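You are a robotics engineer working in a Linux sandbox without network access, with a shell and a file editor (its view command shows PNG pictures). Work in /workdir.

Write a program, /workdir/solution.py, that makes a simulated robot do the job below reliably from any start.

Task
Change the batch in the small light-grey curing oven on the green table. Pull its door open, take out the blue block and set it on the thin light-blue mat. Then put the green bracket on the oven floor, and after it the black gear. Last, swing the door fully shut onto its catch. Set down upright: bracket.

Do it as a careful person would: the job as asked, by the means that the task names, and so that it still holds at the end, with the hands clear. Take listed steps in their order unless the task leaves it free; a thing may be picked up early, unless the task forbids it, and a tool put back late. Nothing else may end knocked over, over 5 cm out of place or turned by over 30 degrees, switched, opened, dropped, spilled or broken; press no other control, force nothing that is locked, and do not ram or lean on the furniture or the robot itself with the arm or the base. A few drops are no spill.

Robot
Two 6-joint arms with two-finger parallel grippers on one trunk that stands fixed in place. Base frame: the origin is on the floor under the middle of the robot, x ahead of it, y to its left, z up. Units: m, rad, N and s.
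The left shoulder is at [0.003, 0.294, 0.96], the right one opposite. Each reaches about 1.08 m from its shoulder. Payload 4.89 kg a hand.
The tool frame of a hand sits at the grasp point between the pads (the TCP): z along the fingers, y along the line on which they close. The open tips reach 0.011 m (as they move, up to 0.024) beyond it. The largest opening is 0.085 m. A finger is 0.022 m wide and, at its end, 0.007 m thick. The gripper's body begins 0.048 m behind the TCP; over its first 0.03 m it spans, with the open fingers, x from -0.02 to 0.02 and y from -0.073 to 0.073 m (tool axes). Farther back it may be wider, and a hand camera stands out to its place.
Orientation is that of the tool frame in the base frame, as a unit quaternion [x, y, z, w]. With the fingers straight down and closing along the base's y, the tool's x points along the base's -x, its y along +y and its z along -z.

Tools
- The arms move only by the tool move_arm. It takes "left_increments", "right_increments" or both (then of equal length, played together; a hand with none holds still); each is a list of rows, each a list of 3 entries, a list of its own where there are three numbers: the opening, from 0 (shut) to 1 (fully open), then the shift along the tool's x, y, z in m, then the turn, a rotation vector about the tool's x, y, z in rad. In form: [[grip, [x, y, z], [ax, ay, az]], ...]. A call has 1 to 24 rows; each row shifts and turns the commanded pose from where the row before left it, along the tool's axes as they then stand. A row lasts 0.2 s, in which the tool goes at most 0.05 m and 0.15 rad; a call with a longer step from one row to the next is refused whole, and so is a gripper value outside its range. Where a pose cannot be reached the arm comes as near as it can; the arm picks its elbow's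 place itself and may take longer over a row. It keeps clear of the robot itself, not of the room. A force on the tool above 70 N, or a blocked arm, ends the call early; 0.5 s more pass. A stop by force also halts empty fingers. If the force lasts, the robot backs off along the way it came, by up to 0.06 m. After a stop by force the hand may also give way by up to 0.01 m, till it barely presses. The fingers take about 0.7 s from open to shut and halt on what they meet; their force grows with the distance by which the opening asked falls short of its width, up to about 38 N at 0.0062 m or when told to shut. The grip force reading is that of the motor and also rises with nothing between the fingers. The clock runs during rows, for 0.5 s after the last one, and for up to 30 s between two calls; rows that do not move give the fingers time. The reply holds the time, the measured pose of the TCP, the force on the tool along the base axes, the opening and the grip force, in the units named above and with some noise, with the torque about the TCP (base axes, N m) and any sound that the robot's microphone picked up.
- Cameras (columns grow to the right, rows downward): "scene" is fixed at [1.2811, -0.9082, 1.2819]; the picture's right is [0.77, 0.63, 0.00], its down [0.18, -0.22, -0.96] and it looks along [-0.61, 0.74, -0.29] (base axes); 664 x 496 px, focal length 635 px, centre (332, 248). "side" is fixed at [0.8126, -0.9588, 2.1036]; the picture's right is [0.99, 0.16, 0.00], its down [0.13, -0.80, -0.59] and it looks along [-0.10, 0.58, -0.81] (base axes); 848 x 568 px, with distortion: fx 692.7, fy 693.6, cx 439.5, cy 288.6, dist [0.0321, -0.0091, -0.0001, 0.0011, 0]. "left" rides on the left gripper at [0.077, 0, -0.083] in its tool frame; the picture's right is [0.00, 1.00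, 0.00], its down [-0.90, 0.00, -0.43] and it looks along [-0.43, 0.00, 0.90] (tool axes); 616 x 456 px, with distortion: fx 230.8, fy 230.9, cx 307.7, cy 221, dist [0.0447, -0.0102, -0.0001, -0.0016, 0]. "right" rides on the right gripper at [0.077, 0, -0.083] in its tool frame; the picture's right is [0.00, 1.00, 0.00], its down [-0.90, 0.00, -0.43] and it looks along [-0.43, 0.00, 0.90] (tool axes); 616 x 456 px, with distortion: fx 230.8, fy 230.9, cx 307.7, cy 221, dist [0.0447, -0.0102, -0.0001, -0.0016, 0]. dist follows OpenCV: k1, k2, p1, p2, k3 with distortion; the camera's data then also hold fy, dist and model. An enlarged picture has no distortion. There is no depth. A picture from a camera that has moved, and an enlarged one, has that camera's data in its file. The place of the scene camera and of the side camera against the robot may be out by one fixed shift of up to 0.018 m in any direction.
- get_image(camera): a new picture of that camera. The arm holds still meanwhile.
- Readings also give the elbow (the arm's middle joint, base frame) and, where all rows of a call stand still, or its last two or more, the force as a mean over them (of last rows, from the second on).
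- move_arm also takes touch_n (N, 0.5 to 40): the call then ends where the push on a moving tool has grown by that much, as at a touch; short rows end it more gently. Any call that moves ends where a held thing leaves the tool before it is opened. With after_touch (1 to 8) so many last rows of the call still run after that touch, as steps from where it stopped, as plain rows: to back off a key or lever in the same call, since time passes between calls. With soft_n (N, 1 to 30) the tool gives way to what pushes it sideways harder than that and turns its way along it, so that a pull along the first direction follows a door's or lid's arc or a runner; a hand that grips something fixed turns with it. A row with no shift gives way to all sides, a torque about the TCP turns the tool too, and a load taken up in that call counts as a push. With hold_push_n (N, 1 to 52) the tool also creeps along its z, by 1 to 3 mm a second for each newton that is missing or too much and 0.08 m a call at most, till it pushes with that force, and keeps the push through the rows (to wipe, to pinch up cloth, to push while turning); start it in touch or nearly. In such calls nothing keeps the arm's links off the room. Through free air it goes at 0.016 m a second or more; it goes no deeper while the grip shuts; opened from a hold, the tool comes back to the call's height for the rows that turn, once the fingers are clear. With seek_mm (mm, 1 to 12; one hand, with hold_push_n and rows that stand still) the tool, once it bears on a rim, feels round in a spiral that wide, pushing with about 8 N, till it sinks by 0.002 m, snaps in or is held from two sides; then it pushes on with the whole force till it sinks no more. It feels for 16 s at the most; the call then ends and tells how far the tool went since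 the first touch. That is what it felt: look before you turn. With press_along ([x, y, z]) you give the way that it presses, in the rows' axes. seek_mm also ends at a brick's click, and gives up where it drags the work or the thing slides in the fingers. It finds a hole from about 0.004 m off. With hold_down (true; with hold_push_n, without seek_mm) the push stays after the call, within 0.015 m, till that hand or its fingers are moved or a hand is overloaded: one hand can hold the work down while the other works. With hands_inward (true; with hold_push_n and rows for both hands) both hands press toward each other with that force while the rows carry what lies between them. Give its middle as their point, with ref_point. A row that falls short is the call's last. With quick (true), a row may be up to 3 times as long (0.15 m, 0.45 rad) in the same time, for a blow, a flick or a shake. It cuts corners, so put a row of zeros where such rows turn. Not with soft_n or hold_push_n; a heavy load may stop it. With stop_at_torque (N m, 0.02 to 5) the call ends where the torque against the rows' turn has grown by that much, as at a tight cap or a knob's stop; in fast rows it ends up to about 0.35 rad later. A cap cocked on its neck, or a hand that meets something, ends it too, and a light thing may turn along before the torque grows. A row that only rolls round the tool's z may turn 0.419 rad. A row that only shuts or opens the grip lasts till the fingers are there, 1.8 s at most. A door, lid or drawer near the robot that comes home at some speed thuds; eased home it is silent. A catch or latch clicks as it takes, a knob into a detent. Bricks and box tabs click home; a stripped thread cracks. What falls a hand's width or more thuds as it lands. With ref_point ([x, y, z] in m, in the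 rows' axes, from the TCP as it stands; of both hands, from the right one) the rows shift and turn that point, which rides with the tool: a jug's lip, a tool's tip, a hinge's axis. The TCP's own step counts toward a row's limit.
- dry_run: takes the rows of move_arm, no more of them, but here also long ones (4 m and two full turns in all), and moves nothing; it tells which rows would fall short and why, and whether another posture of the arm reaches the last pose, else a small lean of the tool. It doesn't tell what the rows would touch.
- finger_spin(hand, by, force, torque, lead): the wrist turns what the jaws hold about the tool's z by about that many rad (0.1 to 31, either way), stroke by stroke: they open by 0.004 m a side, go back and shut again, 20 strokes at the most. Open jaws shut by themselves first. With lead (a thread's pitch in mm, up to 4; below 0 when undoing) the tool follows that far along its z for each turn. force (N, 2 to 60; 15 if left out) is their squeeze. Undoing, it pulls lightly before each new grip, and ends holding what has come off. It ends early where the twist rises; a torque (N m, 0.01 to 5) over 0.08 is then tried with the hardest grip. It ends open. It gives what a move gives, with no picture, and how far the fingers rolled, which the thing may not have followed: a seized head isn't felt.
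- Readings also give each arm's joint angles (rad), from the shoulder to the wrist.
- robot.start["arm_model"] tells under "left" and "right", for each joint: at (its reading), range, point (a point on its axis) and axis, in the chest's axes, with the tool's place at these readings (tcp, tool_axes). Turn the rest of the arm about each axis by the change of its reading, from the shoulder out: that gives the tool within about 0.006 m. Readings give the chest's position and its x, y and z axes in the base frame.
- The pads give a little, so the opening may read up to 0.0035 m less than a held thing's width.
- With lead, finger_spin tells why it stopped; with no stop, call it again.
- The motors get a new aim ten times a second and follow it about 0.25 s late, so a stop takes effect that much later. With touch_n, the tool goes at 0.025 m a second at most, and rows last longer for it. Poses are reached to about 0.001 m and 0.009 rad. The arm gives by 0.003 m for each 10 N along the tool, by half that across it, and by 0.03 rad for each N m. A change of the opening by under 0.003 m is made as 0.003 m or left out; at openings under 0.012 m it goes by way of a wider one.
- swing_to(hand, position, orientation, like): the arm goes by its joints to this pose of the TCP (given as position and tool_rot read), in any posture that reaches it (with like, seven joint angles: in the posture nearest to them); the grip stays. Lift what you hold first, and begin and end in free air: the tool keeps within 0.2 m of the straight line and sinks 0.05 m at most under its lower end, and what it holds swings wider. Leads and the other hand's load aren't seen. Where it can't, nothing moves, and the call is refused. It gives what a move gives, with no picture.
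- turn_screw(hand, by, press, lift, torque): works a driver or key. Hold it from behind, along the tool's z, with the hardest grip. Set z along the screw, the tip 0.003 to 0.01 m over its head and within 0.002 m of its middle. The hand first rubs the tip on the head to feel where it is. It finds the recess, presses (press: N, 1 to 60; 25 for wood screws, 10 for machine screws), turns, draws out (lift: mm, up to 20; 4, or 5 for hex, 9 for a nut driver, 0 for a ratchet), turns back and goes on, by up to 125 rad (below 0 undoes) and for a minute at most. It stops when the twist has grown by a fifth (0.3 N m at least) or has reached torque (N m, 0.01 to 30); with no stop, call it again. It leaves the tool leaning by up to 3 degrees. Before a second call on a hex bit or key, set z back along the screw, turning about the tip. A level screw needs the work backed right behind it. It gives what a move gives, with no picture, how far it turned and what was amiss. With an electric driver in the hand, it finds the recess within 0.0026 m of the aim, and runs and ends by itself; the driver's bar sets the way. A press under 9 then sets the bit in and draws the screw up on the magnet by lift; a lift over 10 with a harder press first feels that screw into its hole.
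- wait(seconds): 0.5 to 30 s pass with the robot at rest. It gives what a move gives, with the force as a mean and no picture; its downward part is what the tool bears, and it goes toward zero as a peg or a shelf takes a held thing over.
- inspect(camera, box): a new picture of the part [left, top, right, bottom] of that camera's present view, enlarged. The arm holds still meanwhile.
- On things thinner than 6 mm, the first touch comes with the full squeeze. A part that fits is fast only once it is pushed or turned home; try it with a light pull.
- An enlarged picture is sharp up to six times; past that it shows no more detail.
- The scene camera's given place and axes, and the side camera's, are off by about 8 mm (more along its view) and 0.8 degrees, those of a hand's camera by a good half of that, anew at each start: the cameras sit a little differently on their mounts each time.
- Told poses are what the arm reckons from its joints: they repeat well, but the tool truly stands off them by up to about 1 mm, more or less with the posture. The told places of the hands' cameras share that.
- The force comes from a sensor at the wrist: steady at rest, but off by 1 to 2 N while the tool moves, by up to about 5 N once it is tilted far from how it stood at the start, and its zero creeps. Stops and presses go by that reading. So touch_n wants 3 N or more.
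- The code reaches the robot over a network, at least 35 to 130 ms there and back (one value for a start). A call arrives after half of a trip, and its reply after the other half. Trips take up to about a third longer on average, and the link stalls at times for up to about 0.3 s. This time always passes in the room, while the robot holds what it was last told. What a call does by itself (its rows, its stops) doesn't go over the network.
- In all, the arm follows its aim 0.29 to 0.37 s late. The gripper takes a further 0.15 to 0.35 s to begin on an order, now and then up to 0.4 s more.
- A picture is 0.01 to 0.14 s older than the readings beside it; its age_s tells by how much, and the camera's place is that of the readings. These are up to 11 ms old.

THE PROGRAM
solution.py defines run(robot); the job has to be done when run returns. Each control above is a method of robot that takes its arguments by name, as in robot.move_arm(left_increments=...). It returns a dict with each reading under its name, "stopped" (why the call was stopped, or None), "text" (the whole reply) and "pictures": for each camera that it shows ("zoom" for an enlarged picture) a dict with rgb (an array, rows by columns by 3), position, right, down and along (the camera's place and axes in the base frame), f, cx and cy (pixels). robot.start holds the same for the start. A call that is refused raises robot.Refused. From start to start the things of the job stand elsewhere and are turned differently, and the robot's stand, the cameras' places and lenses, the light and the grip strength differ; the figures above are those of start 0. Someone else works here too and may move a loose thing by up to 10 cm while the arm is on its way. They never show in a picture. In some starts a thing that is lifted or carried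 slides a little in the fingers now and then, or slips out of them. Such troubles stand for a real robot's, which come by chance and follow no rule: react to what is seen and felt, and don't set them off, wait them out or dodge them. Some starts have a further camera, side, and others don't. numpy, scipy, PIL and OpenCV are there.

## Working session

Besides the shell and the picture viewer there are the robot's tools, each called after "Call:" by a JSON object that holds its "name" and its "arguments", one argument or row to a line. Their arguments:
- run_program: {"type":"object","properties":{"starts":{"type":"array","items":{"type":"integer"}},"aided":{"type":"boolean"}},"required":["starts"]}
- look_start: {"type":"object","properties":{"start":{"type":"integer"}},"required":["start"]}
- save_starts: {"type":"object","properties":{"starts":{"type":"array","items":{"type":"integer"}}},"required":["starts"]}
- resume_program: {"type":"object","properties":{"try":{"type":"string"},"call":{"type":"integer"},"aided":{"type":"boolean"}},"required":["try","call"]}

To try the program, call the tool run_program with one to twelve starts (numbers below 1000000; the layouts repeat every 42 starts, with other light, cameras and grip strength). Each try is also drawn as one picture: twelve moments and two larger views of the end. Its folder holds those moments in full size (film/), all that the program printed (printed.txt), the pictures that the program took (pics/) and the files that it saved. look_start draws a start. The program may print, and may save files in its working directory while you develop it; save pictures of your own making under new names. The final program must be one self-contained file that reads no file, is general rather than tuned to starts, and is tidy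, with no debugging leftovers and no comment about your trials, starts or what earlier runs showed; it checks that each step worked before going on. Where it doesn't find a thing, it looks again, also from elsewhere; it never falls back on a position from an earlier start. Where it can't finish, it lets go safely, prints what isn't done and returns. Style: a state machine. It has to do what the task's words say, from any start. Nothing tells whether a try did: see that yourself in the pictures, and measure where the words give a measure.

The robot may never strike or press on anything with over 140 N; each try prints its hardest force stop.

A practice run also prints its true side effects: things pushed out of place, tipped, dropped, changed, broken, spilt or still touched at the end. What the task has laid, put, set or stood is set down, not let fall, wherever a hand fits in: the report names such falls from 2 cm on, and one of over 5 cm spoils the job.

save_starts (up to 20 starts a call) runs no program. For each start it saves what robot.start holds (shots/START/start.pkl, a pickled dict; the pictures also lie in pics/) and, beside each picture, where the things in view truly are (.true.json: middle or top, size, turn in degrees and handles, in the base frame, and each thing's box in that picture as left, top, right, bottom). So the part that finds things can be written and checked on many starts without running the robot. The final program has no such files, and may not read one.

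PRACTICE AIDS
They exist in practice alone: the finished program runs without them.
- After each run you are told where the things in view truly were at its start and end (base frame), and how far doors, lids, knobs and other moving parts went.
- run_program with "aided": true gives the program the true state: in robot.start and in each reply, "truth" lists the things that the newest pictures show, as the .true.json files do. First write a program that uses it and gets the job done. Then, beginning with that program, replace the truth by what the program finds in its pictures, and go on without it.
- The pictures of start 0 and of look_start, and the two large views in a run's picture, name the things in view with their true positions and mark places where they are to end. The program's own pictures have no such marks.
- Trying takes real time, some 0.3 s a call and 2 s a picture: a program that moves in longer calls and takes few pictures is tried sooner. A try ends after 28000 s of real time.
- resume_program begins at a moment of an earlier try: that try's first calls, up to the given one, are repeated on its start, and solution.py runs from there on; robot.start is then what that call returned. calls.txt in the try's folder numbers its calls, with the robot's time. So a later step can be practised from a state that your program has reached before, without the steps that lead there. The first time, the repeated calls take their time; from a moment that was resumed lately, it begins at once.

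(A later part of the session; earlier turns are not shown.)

Call:
{"name": "run_program", "arguments": {
  "starts": [294,295,296,297,298,299,300,301,302,303,304,305]
}}

```text
start 294: the program ran to its end; ended at 453 s after 255 calls; force stops 0; side effects: none; picture: runs/060_start294/film.png
truly, at the start (base frame, m): curing oven door middle [0.68, 0.069, 1.049], turned to 0.0 degrees (shut 0.0, open 105.0); powder-coated block middle [0.711, 0.194, 0.952], turned 117.0 degrees; repair mat middle [0.53, -0.1, 0.901], turned -128.0 degrees; freshly painted bracket middle [0.991, -0.514, 0.93], turned -135.0 degrees; greasy gear middle [0.77, -0.235, 0.92], turned -39.0 degrees; strap buckle middle [0.574, -0.154, 0.909], turned -120.0 degrees; curing oven dial middle [0.82, -0.071, 1.03], turned to -0.0 degrees (shut 0.0, open 270.0)
truly, at the end (base frame, m): curing oven door middle [0.68, 0.069, 1.049], turned to 0.0 degrees (shut 0.0, open 105.0); powder-coated block middle [0.515, -0.112, 0.915], turned 45.0 degrees; repair mat middle [0.53, -0.1, 0.901], turned -128.0 degrees; freshly painted bracket middle [0.738, 0.187, 0.97], turned 150.0 degrees; floor of the curing oven top [0.792, 0.17, 0.94], turned -45.0 degrees; greasy gear middle [0.75, 0.094, 0.96], turned -54.0 degrees
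truly, parts that move: curing oven door turns from 0 (shut) to 105 (open) degrees: 0 at the start, 0 to 102.2 on the way, 0 at the end; curing oven dial turns from 0 (shut) to 270 (open) degrees: -0 at the start, -0 to -0 on the way, -0 at the end; glue gun switch turns from 0 (shut) to 50 (open) degrees: -0 at the start, -0 to -0 on the way, -0 at the end; glue gun trigger slides from 0 (shut) to 3 (open) mm: -0 at the start, -0 to -0 on the way, -0 at the end; glue stick slides from 0 (shut) to 45 (open) mm: 0 at the start, 0 to 0 on the way, 0 at the end; heat gun switch turns from 0 (shut) to 50 (open) degrees: -0 at the start, -0 to -0 on the way, -0 at the end; assembly table left top drawer slides from 0 (shut) to 383 (open) mm: 0 at the start, 0 to 0 on the way, 0 at the end; assembly table left second drawer slides from 0 (shut) to 383 (open) mm: 0 at the start, 0 to 0 on the way, 0 at the end
Done: the block is on the mat, the bracket and the gear are in the oven, and its door is shut.

start 295: the program ran to its end; ended at 383 s after 204 calls; force stops 0; side effects: none; picture: runs/060_start295/film.png
truly, at the start (base frame, m): curing oven door middle [0.786, 0.104, 1.049], turned to 0.0 degrees (shut 0.0, open 105.0); powder-coated block middle [0.813, 0.244, 0.952], turned 89.0 degrees; repair mat middle [0.646, -0.021, 0.901], turned 48.0 degrees; freshly painted bracket middle [0.795, -0.231, 0.93], turned 57.0 degrees; greasy gear middle [0.847, -0.34, 0.92], turned 148.0 degrees; strap buckle middle [0.605, 0.036, 0.909], turned 56.0 degrees
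truly, at the end (base frame, m): curing oven door middle [0.786, 0.104, 1.049], turned to 0.0 degrees (shut 0.0, open 105.0); powder-coated block middle [0.644, -0.028, 0.915], turned 90.0 degrees; repair mat middle [0.646, -0.021, 0.901], turned 48.0 degrees; freshly painted bracket middle [0.896, 0.134, 0.97], turned 91.0 degrees; greasy gear middle [0.817, 0.196, 0.96], turned 164.0 degrees
truly, parts that move: curing oven door turns from 0 (shut) to 105 (open) degrees: 0 at the start, 0 to 101.7 on the way, 0 at the end; curing oven dial turns from 0 (shut) to 270 (open) degrees: -0 at the start, -0 to -0 on the way, -0 at the end; glue gun switch turns from 0 (shut) to 50 (open) degrees: -0 at the start, -0 to -0 on the way, -0 at the end; glue gun trigger slides from 0 (shut) to 3 (open) mm: -0 at the start, -0 to -0 on the way, -0 at the end; assembly table left top drawer slides from 0 (shut) to 383 (open) mm: 0 at the start, 0 to 0 on the way, 0 at the end; glue stick slides from 0 (shut) to 45 (open) mm: 0 at the start, 0 to 0 on the way, 0 at the end; assembly table left second drawer slides from 0 (shut) to 383 (open) mm: 0 at the start, 0 to 0 on the way, 0 at the end; assembly table left third drawer slides from 0 (shut) to 383 (open) mm: 0 at the start, 0 to 0 on the way, 0 at the end
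Done: the block is on the mat, the bracket and the gear are in the oven, and its door is shut.

start 296: the program ran to its end; ended at 446 s after 240 calls; force stops 0; side effects: none; picture: runs/060_start296/film.png
truly, at the start (base frame, m): curing oven door middle [0.609, -0.002, 1.049], turned to 0.0 degrees (shut 0.0, open 105.0); repair mat middle [0.448, -0.109, 0.901], turned 135.0 degrees; freshly painted bracket middle [0.678, -0.369, 0.93], turned 17.0 degrees; greasy gear middle [0.849, -0.183, 0.922], turned 45.0 degrees; curing oven dial middle [0.75, -0.142, 1.03], turned to -0.0 degrees (shut 0.0, open 270.0); strap buckle middle [0.389, -0.147, 0.909], turned 143.0 degrees; wooden box corner middle [0.812, -0.289, 0.935], turned -45.0 degrees
truly, at the end (base frame, m): curing oven door middle [0.609, -0.002, 1.049], turned to 0.0 degrees (shut 0.0, open 105.0); powder-coated block middle [0.463, -0.094, 0.915], turned -105.0 degrees; repair mat middle [0.448, -0.109, 0.901], turned 135.0 degrees; freshly painted bracket middle [0.653, 0.103, 0.97], turned 0.0 degrees; greasy gear middle [0.695, 0.004, 0.96], turned 60.0 degrees; strap buckle middle [0.389, -0.147, 0.909], turned 143.0 degrees
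truly, parts that move: curing oven door turns from 0 (shut) to 105 (open) degrees: 0 at the start, 0 to 102.8 on the way, 0 at the end; curing oven dial turns from 0 (shut) to 270 (open) degrees: -0 at the start, -0 to -0 on the way, -0 at the end; glue gun switch turns from 0 (shut) to 50 (open) degrees: -0 at the start, -0 to -0 on the way, -0 at the end; glue gun trigger slides from 0 (shut) to 3 (open) mm: -0 at the start, -0 to -0 on the way, -0 at the end; glue stick slides from 0 (shut) to 45 (open) mm: 0 at the start, 0 to 0 on the way, 0 at the end; assembly table left top drawer slides from 0 (shut) to 383 (open) mm: 0 at the start, 0 to 0 on the way, 0 at the end; assembly table left second drawer slides from 0 (shut) to 383 (open) mm: 0 at the start, 0 to 0 on the way, 0 at the end; assembly table left third drawer slides from 0 (shut) to 383 (open) mm: 0 at the start, 0 to 0 on the way, 0 at the end
Done: the block is on the mat, the bracket and the gear are in the oven, and its door is shut.

start 297: the program ran to its end; ended at 436 s after 245 calls; force stops 0; side effects: none; picture: runs/060_start297/film.png
truly, at the start (base frame, m): curing oven door middle [0.929, 0.318, 1.049], turned to 0.0 degrees (shut 0.0, open 105.0); powder-coated block middle [1.031, 0.293, 0.952], turned 166.0 degrees; repair mat middle [0.743, 0.267, 0.901], turned -171.0 degrees; freshly painted bracket middle [0.713, -0.097, 0.93], turned -172.0 degrees; greasy gear middle [0.664, 0.007, 0.92], turned 35.0 degrees; strap buckle middle [0.739, 0.197, 0.909], turned -163.0 degrees
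truly, at the end (base frame, m): curing oven door middle [0.929, 0.318, 1.049], turned to 0.0 degrees (shut 0.0, open 105.0); powder-coated block middle [0.748, 0.292, 0.915], turned -165.0 degrees; repair mat middle [0.743, 0.267, 0.901], turned -171.0 degrees; freshly painted bracket middle [1.033, 0.363, 0.97], turned -44.0 degrees; greasy gear middle [1.014, 0.286, 0.96], turned 64.0 degrees
truly, parts that move: curing oven door turns from 0 (shut) to 105 (open) degrees: 0 at the start, 0 to 102.2 on the way, 0 at the end; curing oven dial turns from 0 (shut) to 270 (open) degrees: -0 at the start, -0 to -0 on the way, -0 at the end; glue gun switch turns from 0 (shut) to 50 (open) degrees: -0 at the start, -0 to -0 on the way, -0 at the end; glue gun trigger slides from 0 (shut) to 3 (open) mm: -0 at the start, -0 to -0 on the way, -0 at the end; assembly table left top drawer slides from 0 (shut) to 383 (open) mm: 0 at the start, 0 to 0 on the way, 0 at the end; glue stick slides from 0 (shut) to 45 (open) mm: 0 at the start, 0 to 0 on the way, 0 at the end; assembly table left second drawer slides from 0 (shut) to 383 (open) mm: 0 at the start, 0 to 0 on the way, 0 at the end; assembly table left third drawer slides from 0 (shut) to 383 (open) mm: 0 at the start, 0 to 0 on the way, 0 at the end
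Done: the block is on the mat, the bracket and the gear are in the oven, and its door is shut.

start 298: the program ran to its end; ended at 389 s after 217 calls; force stops 0; side effects: none; picture: runs/060_start298/film.png
truly, at the start (base frame, m): curing oven door middle [0.644, 0.034, 1.049], turned to 0.0 degrees (shut 0.0, open 105.0); repair mat middle [0.589, -0.158, 0.901], turned -117.0 degrees; freshly painted bracket middle [0.73, -0.463, 0.93], turned 143.0 degrees; floor of the curing oven top [0.757, 0.134, 0.94], turned -45.0 degrees; greasy gear middle [0.838, -0.449, 0.92], turned -104.0 degrees; strap buckle middle [0.644, -0.203, 0.909], turned -109.0 degrees; curing oven dial middle [0.785, -0.106, 1.03], turned to -0.0 degrees (shut 0.0, open 270.0)
truly, at the end (base frame, m): curing oven door middle [0.644, 0.034, 1.049], turned to 0.0 degrees (shut 0.0, open 105.0); powder-coated block middle [0.57, -0.137, 0.915], turned -119.0 degrees; repair mat middle [0.589, -0.158, 0.901], turned -117.0 degrees; freshly painted bracket middle [0.771, 0.08, 0.97], turned 105.0 degrees; floor of the curing oven top [0.757, 0.134, 0.94], turned -45.0 degrees; greasy gear middle [0.672, 0.123, 0.96], turned -74.0 degrees
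truly, parts that move: curing oven door turns from 0 (shut) to 105 (open) degrees: 0 at the start, 0 to 102.4 on the way, 0 at the end; curing oven dial turns from 0 (shut) to 270 (open) degrees: -0 at the start, -0 to -0 on the way, -0 at the end; glue gun switch turns from 0 (shut) to 50 (open) degrees: -0 at the start, -0 to -0 on the way, -0 at the end; glue stick slides from 0 (shut) to 45 (open) mm: 0 at the start, 0 to 0 on the way, 0 at the end; assembly table left top drawer slides from 0 (shut) to 383 (open) mm: 0 at the start, 0 to 0 on the way, 0 at the end; assembly table left second drawer slides from 0 (shut) to 383 (open) mm: 0 at the start, 0 to 0 on the way, 0 at the end; glue gun trigger slides from 0 (shut) to 3 (open) mm: -0 at the start, -0 to -0 on the way, -0 at the end; assembly table left third drawer slides from 0 (shut) to 383 (open) mm: 0 at the start, 0 to 0 on the way, 0 at the end
Done: the block is on the mat, the bracket and the gear are in the oven, and its door is shut.

start 299: the program ran to its end; ended at 360 s after 192 calls; force stops 0; side effects: none; picture: runs/060_start299/film.png
truly, at the start (base frame, m): curing oven door middle [0.786, 0.104, 1.049], turned to 0.0 degrees (shut 0.0, open 105.0); powder-coated block middle [0.899, 0.089, 0.952], turned -178.0 degrees; repair mat middle [0.721, -0.099, 0.901], turned 135.0 degrees; freshly painted bracket middle [0.827, -0.269, 0.93], turned 89.0 degrees; greasy gear middle [0.914, -0.194, 0.92], turned -43.0 degrees; strap buckle middle [0.662, -0.137, 0.909], turned 143.0 degrees
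truly, at the end (base frame, m): curing oven door middle [0.786, 0.104, 1.049], turned to 0.0 degrees (shut 0.0, open 105.0); powder-coated block middle [0.739, -0.084, 0.915], turned 179.0 degrees; repair mat middle [0.721, -0.099, 0.901], turned 135.0 degrees; freshly painted bracket middle [0.901, 0.137, 0.97], turned 90.0 degrees; greasy gear middle [0.816, 0.196, 0.96], turned -28.0 degrees
truly, parts that move: curing oven door turns from 0 (shut) to 105 (open) degrees: 0 at the start, 0 to 102.5 on the way, 0 at the end; curing oven dial turns from 0 (shut) to 270 (open) degrees: -0 at the start, -0 to -0 on the way, -0 at the end; glue gun switch turns from 0 (shut) to 50 (open) degrees: -0 at the start, -0 to -0 on the way, -0 at the end; glue gun trigger slides from 0 (shut) to 3 (open) mm: -0 at the start, -0 to -0 on the way, -0 at the end; assembly table left top drawer slides from 0 (shut) to 383 (open) mm: 0 at the start, 0 to 0 on the way, 0 at the end; glue stick slides from 0 (shut) to 45 (open) mm: 0 at the start, 0 to 0 on the way, 0 at the end; assembly table left second drawer slides from 0 (shut) to 383 (open) mm: 0 at the start, 0 to 0 on the way, 0 at the end; assembly table left third drawer slides from 0 (shut) to 383 (open) mm: 0 at the start, 0 to 0 on the way, 0 at the end
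Done: the block is on the mat, the bracket and the gear are in the oven, and its door is shut.

start 300: the program ran to its end; ended at 400 s after 217 calls; force stops 0; side effects: none; picture: runs/060_start300/film.png
truly, at the start (base frame, m): curing oven door middle [0.715, 0.104, 1.049], turned to 0.0 degrees (shut 0.0, open 105.0); repair mat middle [0.557, -0.017, 0.901], turned 61.0 degrees; freshly painted bracket middle [0.902, -0.342, 0.93], turned 140.0 degrees; greasy gear middle [0.727, -0.201, 0.92], turned 88.0 degrees; strap buckle middle [0.504, 0.029, 0.909], turned 69.0 degrees; curing oven dial middle [0.856, -0.036, 1.03], turned to -0.0 degrees (shut 0.0, open 270.0)
truly, at the end (base frame, m): curing oven door middle [0.715, 0.104, 1.049], turned to 0.0 degrees (shut 0.0, open 105.0); powder-coated block middle [0.568, -0.019, 0.915], turned -165.0 degrees; repair mat middle [0.557, -0.017, 0.901], turned 61.0 degrees; freshly painted bracket middle [0.828, 0.136, 0.97], turned 91.0 degrees; floor of the curing oven top [0.827, 0.205, 0.94], turned -45.0 degrees; greasy gear middle [0.744, 0.194, 0.96], turned 86.0 degrees
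truly, parts that move: curing oven door turns from 0 (shut) to 105 (open) degrees: 0 at the start, 0 to 101.2 on the way, 0 at the end; curing oven dial turns from 0 (shut) to 270 (open) degrees: -0 at the start, -0 to -0 on the way, -0 at the end; glue gun switch turns from 0 (shut) to 50 (open) degrees: -0 at the start, -0 to -0 on the way, -0 at the end; glue stick slides from 0 (shut) to 45 (open) mm: 0 at the start, 0 to 0 on the way, 0 at the end; assembly table left top drawer slides from 0 (shut) to 383 (open) mm: 0 at the start, 0 to 0 on the way, 0 at the end; assembly table left second drawer slides from 0 (shut) to 383 (open) mm: 0 at the start, 0 to 0 on the way, 0 at the end; glue gun trigger slides from 0 (shut) to 3 (open) mm: -0 at the start, -0 to -0 on the way, -0 at the end; assembly table left third drawer slides from 0 (shut) to 383 (open) mm: 0 at the start, 0 to 0 on the way, 0 at the end
Trouble: stopped in row 10 (right hand): the held thing left the tool; the commanded pose is now the measured one
Done: the block is on the mat, the bracket and the gear are in the oven, and its door is shut.

start 301: the program ran to its end; ended at 49 s after 27 calls; force stops 0; side effects: silicone mat is still touched; picture: runs/060_start301/film.png
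truly, at the start (base frame, m): curing oven door middle [0.388, -0.856, 1.049], turned to 0.0 degrees (shut 0.0, open 105.0); powder-coated block middle [0.483, -1.01, 0.952], turned -160.0 degrees; repair mat middle [0.296, -0.679, 0.901], turned 45.0 degrees; freshly painted bracket middle [0.035, -0.8, 0.93], turned 110.0 degrees; greasy gear middle [0.208, -0.838, 0.92], turned 111.0 degrees; curing oven dial middle [0.248, -0.997, 1.03], turned to -0.0 degrees (shut 0.0, open 270.0); strap buckle middle [0.259, -0.62, 0.909], turned 53.0 degrees
truly, at the end (base frame, m): curing oven door middle [0.388, -0.856, 1.049], turned to 0.0 degrees (shut 0.0, open 105.0); powder-coated block middle [0.483, -1.01, 0.952], turned -160.0 degrees; repair mat middle [0.296, -0.679, 0.901], turned 45.0 degrees; freshly painted bracket middle [0.035, -0.8, 0.93], turned 110.0 degrees; greasy gear middle [0.208, -0.838, 0.92], turned 111.0 degrees; curing oven dial middle [0.248, -0.997, 1.03], turned to -0.0 degrees (shut 0.0, open 270.0); wooden box corner middle [0.116, -1.044, 0.935], turned -135.0 degrees; strap buckle middle [0.259, -0.621, 0.909], turned 53.0 degrees; assembly table left top drawer middle [0.199, -0.877, 0.786], slid to 0.0 (shut 0.0, open 0.383); assembly table left second drawer middle [0.199, -0.877, 0.686], slid to 0.0 (shut 0.0, open 0.383)
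truly, parts that move: curing oven door turns from 0 (shut) to 105 (open) degrees: 0 at the start, 0 to 0 on the way, 0 at the end; curing oven dial turns from 0 (shut) to 270 (open) degrees: -0 at the start, -0 to -0 on the way, -0 at the end; glue gun switch turns from 0 (shut) to 50 (open) degrees: -0 at the start, -0 to -0 on the way, -0 at the end; glue gun trigger slides from 0 (shut) to 3 (open) mm: -0 at the start, -0 to -0 on the way, -0 at the end; glue stick slides from 0 (shut) to 45 (open) mm: 0 at the start, 0 to 0 on the way, 0 at the end; heat gun switch turns from 0 (shut) to 50 (open) degrees: -0 at the start, -0 to -0 on the way, -0 at the end; assembly table left top drawer slides from 0 (shut) to 383 (open) mm: 0 at the start, 0 to 0 on the way, 0 at the end; assembly table left second drawer slides from 0 (shut) to 383 (open) mm: 0 at the start, 0 to 0 on the way, 0 at the end
Trouble: the right upper arm leant on something, up to 22 N
Trouble: the right upper arm leant on something, up to 7 N
Trouble: the right upper arm leant on something, up to 7 N
Trouble: the right upper arm leant on something, up to 7 N
Trouble: the right upper arm leant on something, up to 7 N
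Trouble: the right upper arm leant on something, up to 7 N
Trouble: the right upper arm leant on something, up to 7 N
Trouble: the right upper arm leant on something, up to 10 N
Trouble: the right upper arm leant on something, up to 10 N
Trouble: the right upper arm leant on something, up to 11 N
Trouble: the right upper arm leant on something, up to 7 N
Trouble: the right upper arm leant on something, up to 7 N
Trouble: the right upper arm leant on something, up to 7 N
Not done: nothing was moved, as the oven, the mat, the bracket and the gear weren't all found.

start 302: the program ran to its end; ended at 379 s after 212 calls; force stops 0; side effects: none; picture: runs/060_start302/film.png
truly, at the start (base frame, m): curing oven door middle [0.786, 0.105, 1.049], turned to 0.0 degrees (shut 0.0, open 105.0); repair mat middle [0.595, 0.027, 0.901], turned 135.0 degrees; freshly painted bracket middle [0.86, -0.229, 0.93], turned 7.0 degrees; greasy gear middle [0.655, -0.178, 0.92], turned -53.0 degrees; strap buckle middle [0.536, -0.011, 0.909], turned 143.0 degrees
truly, at the end (base frame, m): curing oven door middle [0.786, 0.105, 1.049], turned to 0.0 degrees (shut 0.0, open 105.0); powder-coated block middle [0.614, 0.04, 0.915], turned -121.0 degrees; repair mat middle [0.595, 0.027, 0.901], turned 135.0 degrees; freshly painted bracket middle [0.829, 0.208, 0.97], turned 0.0 degrees; greasy gear middle [0.874, 0.11, 0.96], turned -29.0 degrees
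truly, parts that move: curing oven door turns from 0 (shut) to 105 (open) degrees: 0 at the start, 0 to 102.2 on the way, 0 at the end; curing oven dial turns from 0 (shut) to 270 (open) degrees: -0 at the start, -0 to -0 on the way, -0 at the end; glue gun switch turns from 0 (shut) to 50 (open) degrees: -0 at the start, -0 to -0 on the way, -0 at the end; glue gun trigger slides from 0 (shut) to 3 (open) mm: -0 at the start, -0 to -0 on the way, -0 at the end; assembly table left top drawer slides from 0 (shut) to 383 (open) mm: 0 at the start, 0 to 0 on the way, 0 at the end; glue stick slides from 0 (shut) to 45 (open) mm: 0 at the start, 0 to 0 on the way, 0 at the end; assembly table left second drawer slides from 0 (shut) to 383 (open) mm: 0 at the start, 0 to 0 on the way, 0 at the end; assembly table left third drawer slides from 0 (shut) to 383 (open) mm: 0 at the start, 0 to 0 on the way, 0 at the end
Done: the block is on the mat, the bracket and the gear are in the oven, and its door is shut.

start 303: the program ran to its end; ended at 387 s after 215 calls; force stops 0; side effects: none; picture: runs/060_start303/film.png
truly, at the start (base frame, m): curing oven door middle [0.644, 0.034, 1.049], turned to 0.0 degrees (shut 0.0, open 105.0); repair mat middle [0.449, -0.039, 0.901], turned 135.0 degrees; freshly painted bracket middle [0.795, -0.397, 0.93], turned 41.0 degrees; floor of the curing oven top [0.757, 0.134, 0.94], turned -45.0 degrees; greasy gear middle [0.573, -0.247, 0.92], turned 132.0 degrees; strap buckle middle [0.39, -0.077, 0.909], turned 143.0 degrees; curing oven dial middle [0.785, -0.106, 1.03], turned to -0.0 degrees (shut 0.0, open 270.0); wooden box corner middle [0.813, -0.219, 0.935], turned -45.0 degrees;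 assembly table left top drawer middle [0.665, -0.155, 0.786], slid to 0.0 (shut 0.0, open 0.383)
truly, at the end (base frame, m): curing oven door middle [0.644, 0.034, 1.049], turned to 0.0 degrees (shut 0.0, open 105.0); powder-coated block middle [0.462, -0.024, 0.915], turned -119.0 degrees; repair mat middle [0.449, -0.039, 0.901], turned 135.0 degrees; freshly painted bracket middle [0.757, 0.065, 0.97], turned 90.0 degrees; floor of the curing oven top [0.757, 0.134, 0.94], turned -45.0 degrees; greasy gear middle [0.674, 0.124, 0.96], turned 132.0 degrees
truly, parts that move: curing oven door turns from 0 (shut) to 105 (open) degrees: 0 at the start, 0 to 100.9 on the way, 0 at the end; curing oven dial turns from 0 (shut) to 270 (open) degrees: -0 at the start, -0 to -0 on the way, -0 at the end; assembly table left top drawer slides from 0 (shut) to 383 (open) mm: 0 at the start, 0 to 0 on the way, 0 at the end; glue gun switch turns from 0 (shut) to 50 (open) degrees: -0 at the start, -0 to -0 on the way, -0 at the end; glue gun trigger slides from 0 (shut) to 3 (open) mm: -0 at the start, -0 to -0 on the way, -0 at the end; glue stick slides from 0 (shut) to 45 (open) mm: 0 at the start, 0 to 0 on the way, 0 at the end; assembly table left second drawer slides from 0 (shut) to 383 (open) mm: 0 at the start, 0 to 0 on the way, 0 at the end; assembly table left third drawer slides from 0 (shut) to 383 (open) mm: 0 at the start, 0 to 0 on the way, 0 at the end
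Done: the block is on the mat, the bracket and the gear are in the oven, and its door is shut.

start 304: the program ran to its end; ended at 371 s after 210 calls; force stops 0; side effects: none; picture: runs/060_start304/film.png
truly, at the start (base frame, m): curing oven door middle [0.786, 0.104, 1.049], turned to 0.0 degrees (shut 0.0, open 105.0); powder-coated block middle [0.882, 0.1, 0.952], turned 91.0 degrees; repair mat middle [0.653, -0.028, 0.901], turned 60.0 degrees; freshly painted bracket middle [0.893, -0.384, 0.93], turned 70.0 degrees; greasy gear middle [0.789, -0.289, 0.92], turned -53.0 degrees; strap buckle middle [0.6, 0.02, 0.909], turned 68.0 degrees
truly, at the end (base frame, m): curing oven door middle [0.786, 0.104, 1.049], turned to 0.0 degrees (shut 0.0, open 105.0); powder-coated block middle [0.671, -0.049, 0.915], turned 74.0 degrees; repair mat middle [0.653, -0.028, 0.901], turned 60.0 degrees; freshly painted bracket middle [0.902, 0.136, 0.97], turned 90.0 degrees; floor of the curing oven top [0.898, 0.205, 0.94], turned -45.0 degrees; greasy gear middle [0.816, 0.195, 0.96], turned -83.0 degrees
truly, parts that move: curing oven door turns from 0 (shut) to 105 (open) degrees: 0 at the start, 0 to 102.9 on the way, 0 at the end; curing oven dial turns from 0 (shut) to 270 (open) degrees: -0 at the start, -0 to -0 on the way, -0 at the end; glue gun switch turns from 0 (shut) to 50 (open) degrees: -0 at the start, -0 to -0 on the way, -0 at the end; glue gun trigger slides from 0 (shut) to 3 (open) mm: -0 at the start, -0 to -0 on the way, -0 at the end; assembly table left top drawer slides from 0 (shut) to 383 (open) mm: 0 at the start, 0 to 0 on the way, 0 at the end; glue stick slides from 0 (shut) to 45 (open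) mm: 0 at the start, 0 to 0 on the way, 0 at the end; assembly table left second drawer slides from 0 (shut) to 383 (open) mm: 0 at the start, 0 to 0 on the way, 0 at the end; assembly table left third drawer slides from 0 (shut) to 383 (open) mm: 0 at the start, 0 to 0 on the way, 0 at the end
Done: the block is on the mat, the bracket and the gear are in the oven, and its door is shut.

start 305: the program ran to its end; ended at 423 s after 235 calls; force stops 0; side effects: none; picture: runs/060_start305/film.png
truly, at the start (base frame, m): curing oven door middle [0.68, -0.002, 1.049], turned to 0.0 degrees (shut 0.0, open 105.0); powder-coated block middle [0.754, 0.037, 0.952], turned -12.0 degrees; repair mat middle [0.559, -0.196, 0.901], turned -134.0 degrees; freshly painted bracket middle [0.963, -0.589, 0.93], turned -30.0 degrees; greasy gear middle [0.842, -0.258, 0.92], turned -88.0 degrees; strap buckle middle [0.598, -0.255, 0.909], turned -126.0 degrees
truly, at the end (base frame, m): curing oven door middle [0.68, -0.002, 1.049], turned to 0.0 degrees (shut 0.0, open 105.0); powder-coated block middle [0.54, -0.212, 0.915], turned 15.0 degrees; repair mat middle [0.559, -0.196, 0.901], turned -134.0 degrees; freshly painted bracket middle [0.722, 0.103, 0.97], turned 1.0 degrees; floor of the curing oven top [0.792, 0.099, 0.94], turned -45.0 degrees; greasy gear middle [0.78, 0.019, 0.96], turned -122.0 degrees
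truly, parts that move: curing oven door turns from 0 (shut) to 105 (open) degrees: 0 at the start, 0 to 102.1 on the way, 0 at the end; curing oven dial turns from 0 (shut) to 270 (open) degrees: -0 at the start, -0 to -0 on the way, -0 at the end; glue gun switch turns from 0 (shut) to 50 (open) degrees: -0 at the start, -0 to -0 on the way, -0 at the end; glue gun trigger slides from 0 (shut) to 3 (open) mm: -0 at the start, -0 to -0 on the way, -0 at the end; glue stick slides from 0 (shut) to 45 (open) mm: 0 at the start, 0 to 0 on the way, 0 at the end; assembly table left top drawer slides from 0 (shut) to 383 (open) mm: 0 at the start, 0 to 0 on the way, 0 at the end; assembly table left second drawer slides from 0 (shut) to 383 (open) mm: 0 at the start, 0 to 0 on the way, 0 at the end; assembly table left third drawer slides from 0 (shut) to 383 (open) mm: 0 at the start, 0 to 0 on the way, 0 at the end
Done: the block is on the mat, the bracket and the gear are in the oven, and its door is shut.
```

```bash
cd /workdir; ls; ls runs | tail -3; ls runs/060_start301 runs/060_start301/pics; cat runs/060_start301/printed.txt; cat runs/060_start301/calls.txt | cut -c1-220; wc -l src/*.py; md5sum solution.py
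```

```text
__pycache__
dev
pics
runs
shots
solution.py
src
start0
060_start303
060_start304
060_start305
runs/060_start301:
calls.txt
film
film.png
pics
printed.txt
solution.py

runs/060_start301/pics:
000_left.json
000_left.png
000_right.json
000_right.png
000_scene.json
000_scene.png
000_side.json
000_side.png
006_right.json
006_right.png
011_right.json
011_right.png
015_right.json
015_right.png
018_right.json
018_right.png
Trouble: the right upper arm leant on something, up to 22 N
Trouble: the right upper arm leant on something, up to 7 N
Trouble: the right upper arm leant on something, up to 7 N
Trouble: the right upper arm leant on something, up to 7 N
Trouble: the right upper arm leant on something, up to 7 N
Trouble: the right upper arm leant on something, up to 7 N
Trouble: the right upper arm leant on something, up to 7 N
Trouble: the right upper arm leant on something, up to 10 N
Trouble: the right upper arm leant on something, up to 10 N
Trouble: the right upper arm leant on something, up to 11 N
Trouble: the right upper arm leant on something, up to 7 N
Trouble: the right upper arm leant on something, up to 7 N
Trouble: the right upper arm leant on something, up to 7 N
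Not done: nothing was moved, as the oven, the mat, the bracket and the gear weren't all found.
1 5.4 s move_arm
2 10.8 s move_arm
3 11.8 s wait
4 11.9 s get_image
5 17.5 s move_arm
6 18.5 s move_arm
7 19.6 s wait
8 19.6 s get_image
9 22.4 s move_arm
10 23.6 s wait
11 23.6 s get_image
12 27.1 s move_arm
13 28.1 s wait
14 28.2 s get_image
15 33.0 s move_arm
16 34.0 s move_arm
17 35.4 s move_arm
18 36.7 s move_arm
19 38.1 s move_arm
20 39.5 s move_arm
21 41.1 s move_arm
22 42.5 s move_arm
23 44.4 s move_arm
24 46.2 s move_arm
25 47.2 s move_arm
26 48.2 s move_arm
27 49.1 s move_arm
   162 src/a_base.py
   148 src/b_arm.py
   237 src/c_world.py
    96 src/d_motion.py
   181 src/e_oven.py
   145 src/f_things.py
   328 src/g_sight.py
   449 src/h_plans.py
   521 src/i_job.py
  2267 total
6726224c266fdd9d6984f68d7cabc8ae  solution.py
```

View /workdir/runs/060_start301/film.png

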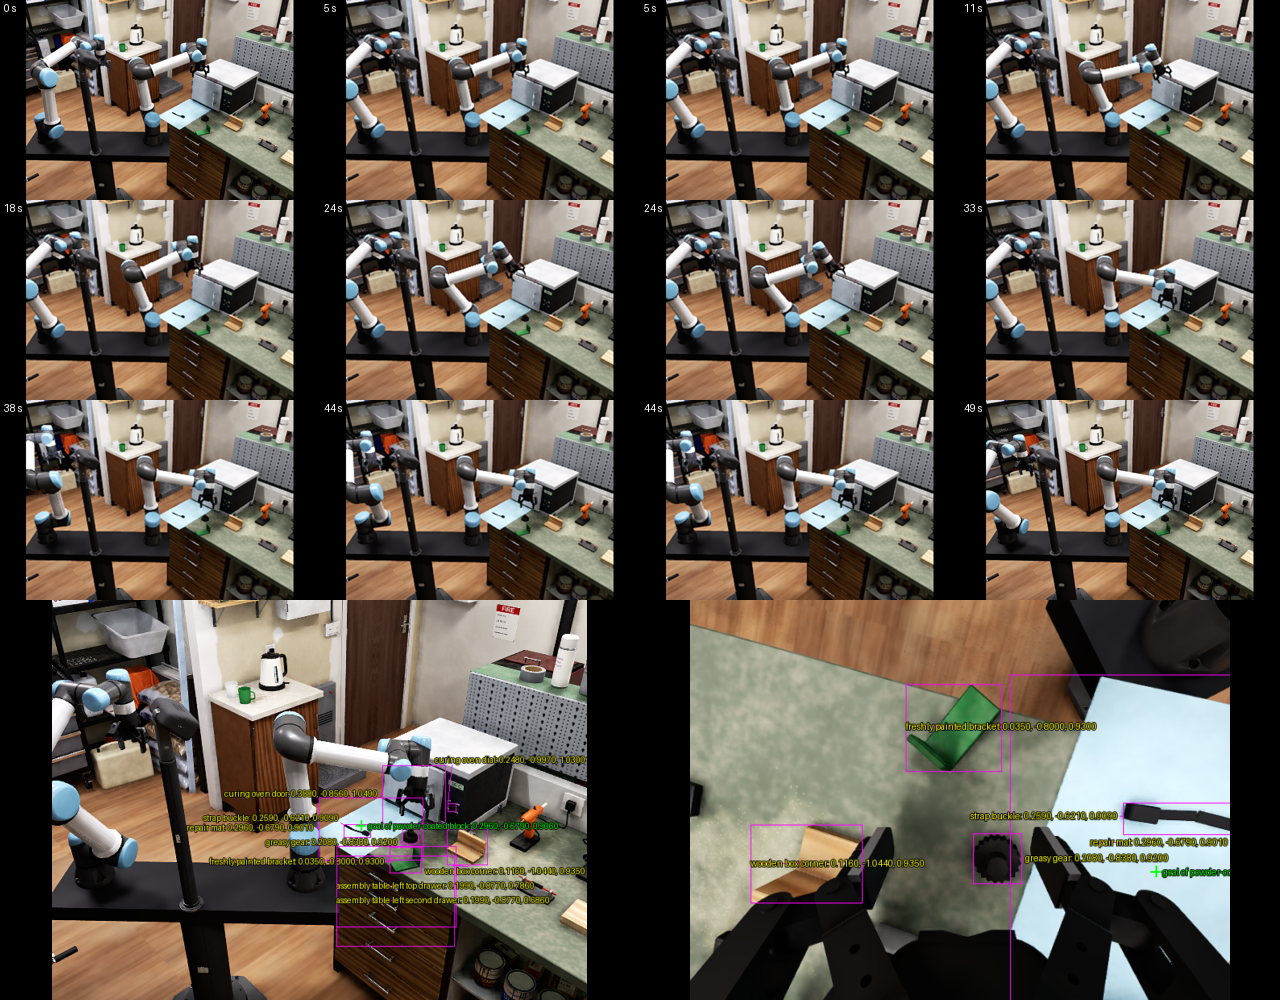

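```bash
cd /workdir; cat src/a_base.py src/b_arm.py
```

```text
"""Changes the batch in the curing oven.

The robot finds the oven, the mat and the loose things in its pictures. It opens the door, sets the block on the mat,
stands the bracket and then the gear on the oven's floor and shuts the door onto its catch. Each move is tried out
on a model of the room first, and each step is checked before the next begins. The states are the methods of Job.
"""

import collections
import itertools
import math

import cv2
import numpy as np
from scipy import ndimage, optimize
from scipy.spatial.transform import Rotation

rad = math.radians
UP = np.array([0.0, 0.0, 1.0])


class Trouble(Exception):
    """A step could not be carried out."""


# ---------------------------------------------------------------------------
# Poses and cameras
# ---------------------------------------------------------------------------

def pose(rot=None, pos=None):
    T = np.eye(4)
    if rot is not None:
        T[:3, :3] = rot
    if pos is not None:
        T[:3, 3] = pos
    return T


def rot_z(angle):
    c, s = math.cos(angle), math.sin(angle)
    return np.array([[c, -s, 0.0], [s, c, 0.0], [0.0, 0.0, 1.0]])


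def turned_onto(a, b):
    """The least turn that takes one direction onto another."""
    return Rotation.align_vectors([b], [a])[0].as_matrix()


def flat_pose(x, y, z, yaw):
    return pose(rot_z(yaw), (x, y, z))


def yaw_of(T):
    return math.atan2(T[1, 0], T[0, 0])


def apply(T, points):
    return np.asarray(points, float) @ T[:3, :3].T + T[:3, 3]


def shifted(T, step):
    """The pose, or each of the poses, moved by a step given in the base frame."""
    T = np.array(T)
    T[..., :3, 3] += step
    return T


def backed(T, distance):
    """The tool pose drawn back along its fingers."""
    return shifted(T, -distance * T[:3, 2])


def nudged(T, twist):
    """The pose moved by a shift and a rotation vector in its own axes."""
    return T @ pose(Rotation.from_rotvec(twist[3:]).as_matrix(), twist[:3])


def wrap(angle):
    return (angle + np.pi) % (2 * np.pi) - np.pi


def tool_axes(heading, pitch, roll=0.0):
    """Tool axes for fingers that point along `heading`, `pitch` below level.

    With roll 0 the jaws close level and the camera is on top; with roll pi it is underneath.
    """
    ch, sh, cp, sp = math.cos(heading), math.sin(heading), math.cos(pitch), math.sin(pitch)
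    level = np.array([[sp * ch, sh, cp * ch], [sp * sh, -ch, cp * sh], [cp, 0.0, -sp]])
    return level @ rot_z(roll)


def pose_gap(A, B):
    turn = Rotation.from_matrix(A[:3, :3].T @ B[:3, :3]).magnitude()
    return float(np.linalg.norm(A[:3, 3] - B[:3, 3])), float(turn)


def between(A, B, step=0.01, turn=0.05):
    """Poses on the straight way from A (left out) to B."""
    far, angle = pose_gap(A, B)
    n = max(1, math.ceil(far / step), math.ceil(angle / turn))
    vec = Rotation.from_matrix(A[:3, :3].T @ B[:3, :3]).as_rotvec()
    t = np.arange(1, n + 1)[:, None] / n
    out = np.tile(np.eye(4), (n, 1, 1))
    out[:, :3, :3] = A[:3, :3] @ Rotation.from_rotvec(t * vec).as_matrix()
    out[:, :3, 3] = A[:3, 3] + t * (B[:3, 3] - A[:3, 3])
    return out


def through(corners, step=0.025, turn=0.12):
    """Poses on the straight ways from each corner to the next, the first corner included."""
    return np.vstack([corners[0][None]] + [between(a, b, step, turn) for a, b in zip(corners, corners[1:])])


class View:
    """A picture with the place and lens of its camera."""

    def __init__(self, picture, camera):
        self.camera = camera
        self.rgb = np.ascontiguousarray(picture["rgb"], np.uint8)
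        axes = np.column_stack([picture["right"], picture["down"], picture["along"]])
        self.told = pose(Rotation.from_matrix(axes).as_matrix(), picture["position"])
        self.T = self.told
        self.f = np.array([picture["f"], picture.get("fy", picture["f"])], float)
        self.c = np.array([picture["cx"], picture["cy"]], float) - 0.5
        self.dist = np.array(picture.get("dist", np.zeros(5)), float)
        self.size = np.array(self.rgb.shape[1::-1])
        self.in_front, self.door = [], 0.0

    def _distorted(self, x, y):
        k1, k2, p1, p2, k3 = self.dist
        r2 = np.minimum(x * x + y * y, 3.5)
        gain = 1 + r2 * (k1 + r2 * (k2 + r2 * k3))
        return (x * gain + 2 * p1 * x * y + p2 * (r2 + 2 * x * x),
                y * gain + p1 * (r2 + 2 * y * y) + 2 * p2 * x * y)

    def project(self, points, T=None):
        """Pixels of points in the base frame; those behind the camera land far outside."""
        T = self.T if T is None else T
        p = (np.asarray(points) - T[:3, 3]) @ T[:3, :3]
        depth = np.maximum(p[..., 2], 1e-3)
        x, y = np.clip(p[..., 0] / depth, -9, 9), np.clip(p[..., 1] / depth, -9, 9)
        if self.dist.any():
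            x, y = self._distorted(x, y)
        x = np.where(p[..., 2] > 0.01, x, 99.0)
        return np.stack([x, y], -1) * self.f + self.c

    def inside(self, pixels, margin=0.0):
        return ((pixels >= margin) & (pixels <= self.size - 1 - margin)).all(-1)

    def grey(self):
        return cv2.cvtColor(self.rgb, cv2.COLOR_RGB2GRAY).astype(np.float32)

    def unblocked(self):
        """1 where none of the balls `in_front` (the robot) covers the picture, else 0."""
        mask = np.ones(self.rgb.shape[:2], np.float32)
        for middles, radii in self.in_front:
            depths = (middles - self.T[:3, 3]) @ self.T[:3, 2]
            for pixel, radius, depth in zip(self.project(middles), radii, depths):
                if depth > 1.2 * radius and self.inside(pixel, -300):
                    cv2.circle(mask, pixel.round().astype(int).tolist(), int(1.1 * self.f[0] * radius / depth + 2), 0.0, -1)
        return mask


# ---------------------------------------------------------------------------
# Arm kinematics and shape
# ---------------------------------------------------------------------------

UPPER_ARM, FOREARM, WRIST_LINK, HAND_LENGTH = 0.425, 0.392, 0.1, 0.242
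SHOULDER_SIDE, ELBOW_SIDE, WRIST_SIDE = 0.138, 0.007, 0.134
MAX_OPENING = 0.085
HAND_CAMERA = np.array([0.077, 0.0, -0.083])
JOINT_LOW = np.array([-2.90, -1.55, 0.20, -1.08, 0.25, -3.02])
JOINT_HIGH = np.array([2.90, 1.85, 2.75, 4.68, 2.80, 3.02])


def ball_row(a, b, radius, spacing=0.8):
    """Balls (x, y, z, r) that fill a capsule."""
    a, b = np.array(a, float), np.array(b, float)
    n = max(1, math.ceil(np.linalg.norm(b - a) / (radius * spacing)))
    return np.column_stack([np.linspace(a, b, n + 1), np.full(n + 1, radius)])


def tip_reach(opening):
    """How far the fingertips stand out beyond the TCP."""
    return math.sqrt(0.0575 ** 2 - (opening / 2 - 0.0057) ** 2) - 0.033


def finger_balls(opening):
    """The two pads and their backs in the tool frame."""
    tip, half = tip_reach(opening), opening / 2
    rows = []
    for side in (-1, 1):
        for x in (-0.0075, 0.0075):
            y = side * (half + 0.004)
            rows.append(ball_row((x, y, tip - 0.0035), (x, y, tip - 0.0335), 0.0045, 1.7))
        rows.append(ball_row((0, side * (half + 0.007), tip - 0.025), (0, side * (half + 0.012), tip - 0.05), 0.012, 1.1))
    return np.vstack(rows)


def hand_balls(opening):
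    """The gripper's linkage and body, its camera and the box opposite the camera, in the tool frame."""
    tip, half = tip_reach(opening), opening / 2
    rows = [ball_row((0, 0, -0.095), (0, 0, -0.135), 0.042, 0.5),
            [(0.08, 0, -0.09, 0.026), (0.056, 0, -0.104, 0.016), (-0.041, 0, -0.1, 0.014)],
            [(-0.05, y, z, 0.006) for y in (-0.01, 0.0, 0.01) for z in (-0.085, -0.115)]]
    for side in (-1, 1):
        knuckle = side * (0.052 + 0.22 * half)
        rows.append(np.linspace((0, side * (half + 0.019), tip - 0.052, 0.014), (0, knuckle, -0.077, 0.015), 4))
        rows.append(np.linspace((0, side * (half + 0.004), tip - 0.05, 0.019), (0, side * 0.03, -0.08, 0.025), 3))
    return np.vstack(rows)


class Arm:
    """Kinematics of one arm. The left arm is the mirror image of the right one."""

    SHOULDER = np.vstack([ball_row((0, -0.01, 0), (0, 0.155, 0), 0.064), ball_row((0, 0, -0.1), (0, 0, 0.025), 0.064)])
    HOUSING = np.array(list(itertools.product(np.linspace(-0.049, 0.049, 9), np.linspace(0.07, 0.205, 16), [-0.06])))
    UPPER = np.vstack([ball_row((0, SHOULDER_SIDE, 0.06), (0, SHOULDER_SIDE, 0.38), 0.054),
                       *(ball_row((x, 0.095, UPPER_ARM + z), (x, 0.19, UPPER_ARM + z), 0.024, 1.4)
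                         for x in (-0.04, 0.04) for z in (-0.04, 0.048)),
                       ball_row((0, 0.015, UPPER_ARM), (0, 0.155, UPPER_ARM), 0.064)])
    FORE = np.vstack([ball_row((0, ELBOW_SIDE, 0.07), (0, ELBOW_SIDE, 0.36), 0.043),
                      *(ball_row((x, -0.057, FOREARM + 0.039), (x, 0.03, FOREARM + 0.039), 0.018, 1.0) for x in (-0.029, 0.029)),
                      [(x, -0.057, FOREARM - 0.03, 0.018) for x in (-0.027, 0.027)],
                      ball_row((0, -0.03, FOREARM), (0, 0.1, FOREARM), 0.045)])
    WRIST = ball_row((-0.023, WRIST_SIDE, 0), (0.07, WRIST_SIDE, 0), 0.043, 0.6)
    FLANGE = ball_row((0, 0, -HAND_LENGTH - 0.026), (0, 0, -0.16), 0.045, 0.6)

    def __init__(self, side, start):
        self.side = side
        self.mirror = np.array([1.0, -1.0 if side == "left" else 1.0, 1.0])
        self.base = np.add(start["chest position"], start["arm_model"][side]["point"][0])
        self.low, self.high = JOINT_LOW.copy(), JOINT_HIGH.copy()

    def _mirrored(self, R):
        return R * self.mirror[:, None] * self.mirror

    @staticmethod
    def _links(q):
        """Axes and origins of shoulder, upper arm, forearm, wrist and tool, unmirrored."""
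        zero = np.zeros(len(q))
        ahead = np.stack([np.cos(q[:, 0]), np.sin(q[:, 0]), zero], -1)
        across = np.stack([-ahead[:, 1], ahead[:, 0], zero], -1)

        def leaning(angle):
            c, s = np.cos(angle)[:, None], np.sin(angle)[:, None]
            return np.stack([c * ahead - s * UP, across, s * ahead + c * UP], -1)

        upper, fore, wrist = leaning(q[:, 1]), leaning(q[:, 1] + q[:, 2]), leaning(q[:, 1] + q[:, 2] - q[:, 3])
        elbow = UPPER_ARM * upper[:, :, 2]
        wrist_at = elbow + FOREARM * fore[:, :, 2]
        z = across * np.cos(q[:, 4:5]) - wrist[:, :, 2] * np.sin(q[:, 4:5])
        x = -wrist[:, :, 0] * np.cos(q[:, 5:6]) - np.cross(z, wrist[:, :, 0]) * np.sin(q[:, 5:6])
        tcp = wrist_at + WRIST_SIDE * across + WRIST_LINK * wrist[:, :, 0] + HAND_LENGTH * z
        origin = np.zeros_like(ahead)
        return ((leaning(zero), origin), (upper, origin), (fore, elbow), (wrist, wrist_at),
                (np.stack([x, np.cross(z, x), z], -1), tcp))

    def forward(self, q):
        R, p = self._links(np.atleast_2d(q))[-1]
        T = np.tile(np.eye(4), (len(p), 1, 1))
        T[:, :3, :3], T[:, :3, 3] = self._mirrored(R), p * self.mirror + self.base
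        return T if np.ndim(q) == 2 else T[0]

    def inverse(self, T):
        """Joint angles (elbow up, wrist as at the start) for tool poses, and which of them can be had."""
        T = np.asarray(T).reshape(-1, 4, 4)
        R = self._mirrored(T[:, :3, :3])
        x, z = R[:, :, 0], R[:, :, 2]
        centre = (T[:, :3, 3] - self.base) * self.mirror - HAND_LENGTH * z
        radius = np.maximum(np.hypot(centre[:, 0], centre[:, 1]), WRIST_SIDE)
        q0 = wrap(np.arctan2(centre[:, 1], centre[:, 0]) - np.arcsin(WRIST_SIDE / radius))
        ahead = np.stack([np.cos(q0), np.sin(q0), 0 * q0], -1)
        q4 = np.arccos(np.clip(z[:, 1] * ahead[:, 0] - z[:, 0] * ahead[:, 1], -1, 1))
        lean = np.arctan2(-(z * ahead).sum(-1), -z[:, 2])
        link = np.cos(lean)[:, None] * ahead - np.sin(lean)[:, None] * UP
        q5 = np.arctan2(-(x * np.cross(z, link)).sum(-1), -(x * link).sum(-1))
        wrist = centre - WRIST_LINK * link
        out, up = (wrist * ahead).sum(-1), wrist[:, 2]
        q2 = np.arccos(np.clip((out ** 2 + up ** 2 - UPPER_ARM ** 2 - FOREARM ** 2) / (2 * UPPER_ARM * FOREARM), -1, 1))
        q1 = np.arctan2(out, up) - np.arctan2(FOREARM * np.sin(q2), UPPER_ARM + FOREARM * np.cos(q2))
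        q3 = wrap(q1 + q2 - lean - 1.8) + 1.8
        q = np.stack([q0, q1, q2, q3, q4, q5], -1)
        return q, self.allowed(q)

    def wrists(self, q):
        """Where the forearm ends in each posture."""
        return self._links(np.atleast_2d(q))[3][1] * self.mirror + self.base

    def allowed(self, q):
        """Within the joints' ranges, and with the wrist well off the shoulder's axis."""
        out = (UPPER_ARM * np.sin(q[:, 1]) + FOREARM * np.sin(q[:, 1] + q[:, 2])
               + WRIST_LINK * np.cos(q[:, 1] + q[:, 2] - q[:, 3]))
        return (q >= self.low).all(-1) & (q <= self.high).all(-1) & (out > 0.1)

    def spare(self, obstacles, now):
        """Narrows the first joint's range round `now`: the shoulder's housing hangs as low as the table's top."""
        q = np.zeros((291, 6))
        q[:, 0] = np.linspace(JOINT_LOW[0], JOINT_HIGH[0], len(q))
        outline = (self.HOUSING @ self._links(q)[0][0].transpose(0, 2, 1)) * self.mirror + self.base
        blocked = q[np.min([obstacle.distance(outline).min(1) for obstacle in obstacles], 0) < 0.003, 0]
        self.low[0] = min(now, blocked[blocked < now].max(initial=JOINT_LOW[0]))
        self.high[0] = max(now, blocked[blocked >= now].min(initial=JOINT_HIGH[0]))

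    def balls(self, q, tool):
        """For each link, the middles (posture, ball, 3) and the radii of its balls; `tool` rides with the hand."""
        parts = (self.SHOULDER, self.UPPER, self.FORE, self.WRIST, np.vstack([self.FLANGE, tool]) * [*self.mirror, 1])
        return [((part[:, :3] @ R.transpose(0, 2, 1) + p[:, None]) * self.mirror + self.base, part[:, 3])
                for (R, p), part in zip(self._links(np.atleast_2d(q)), parts)]
```

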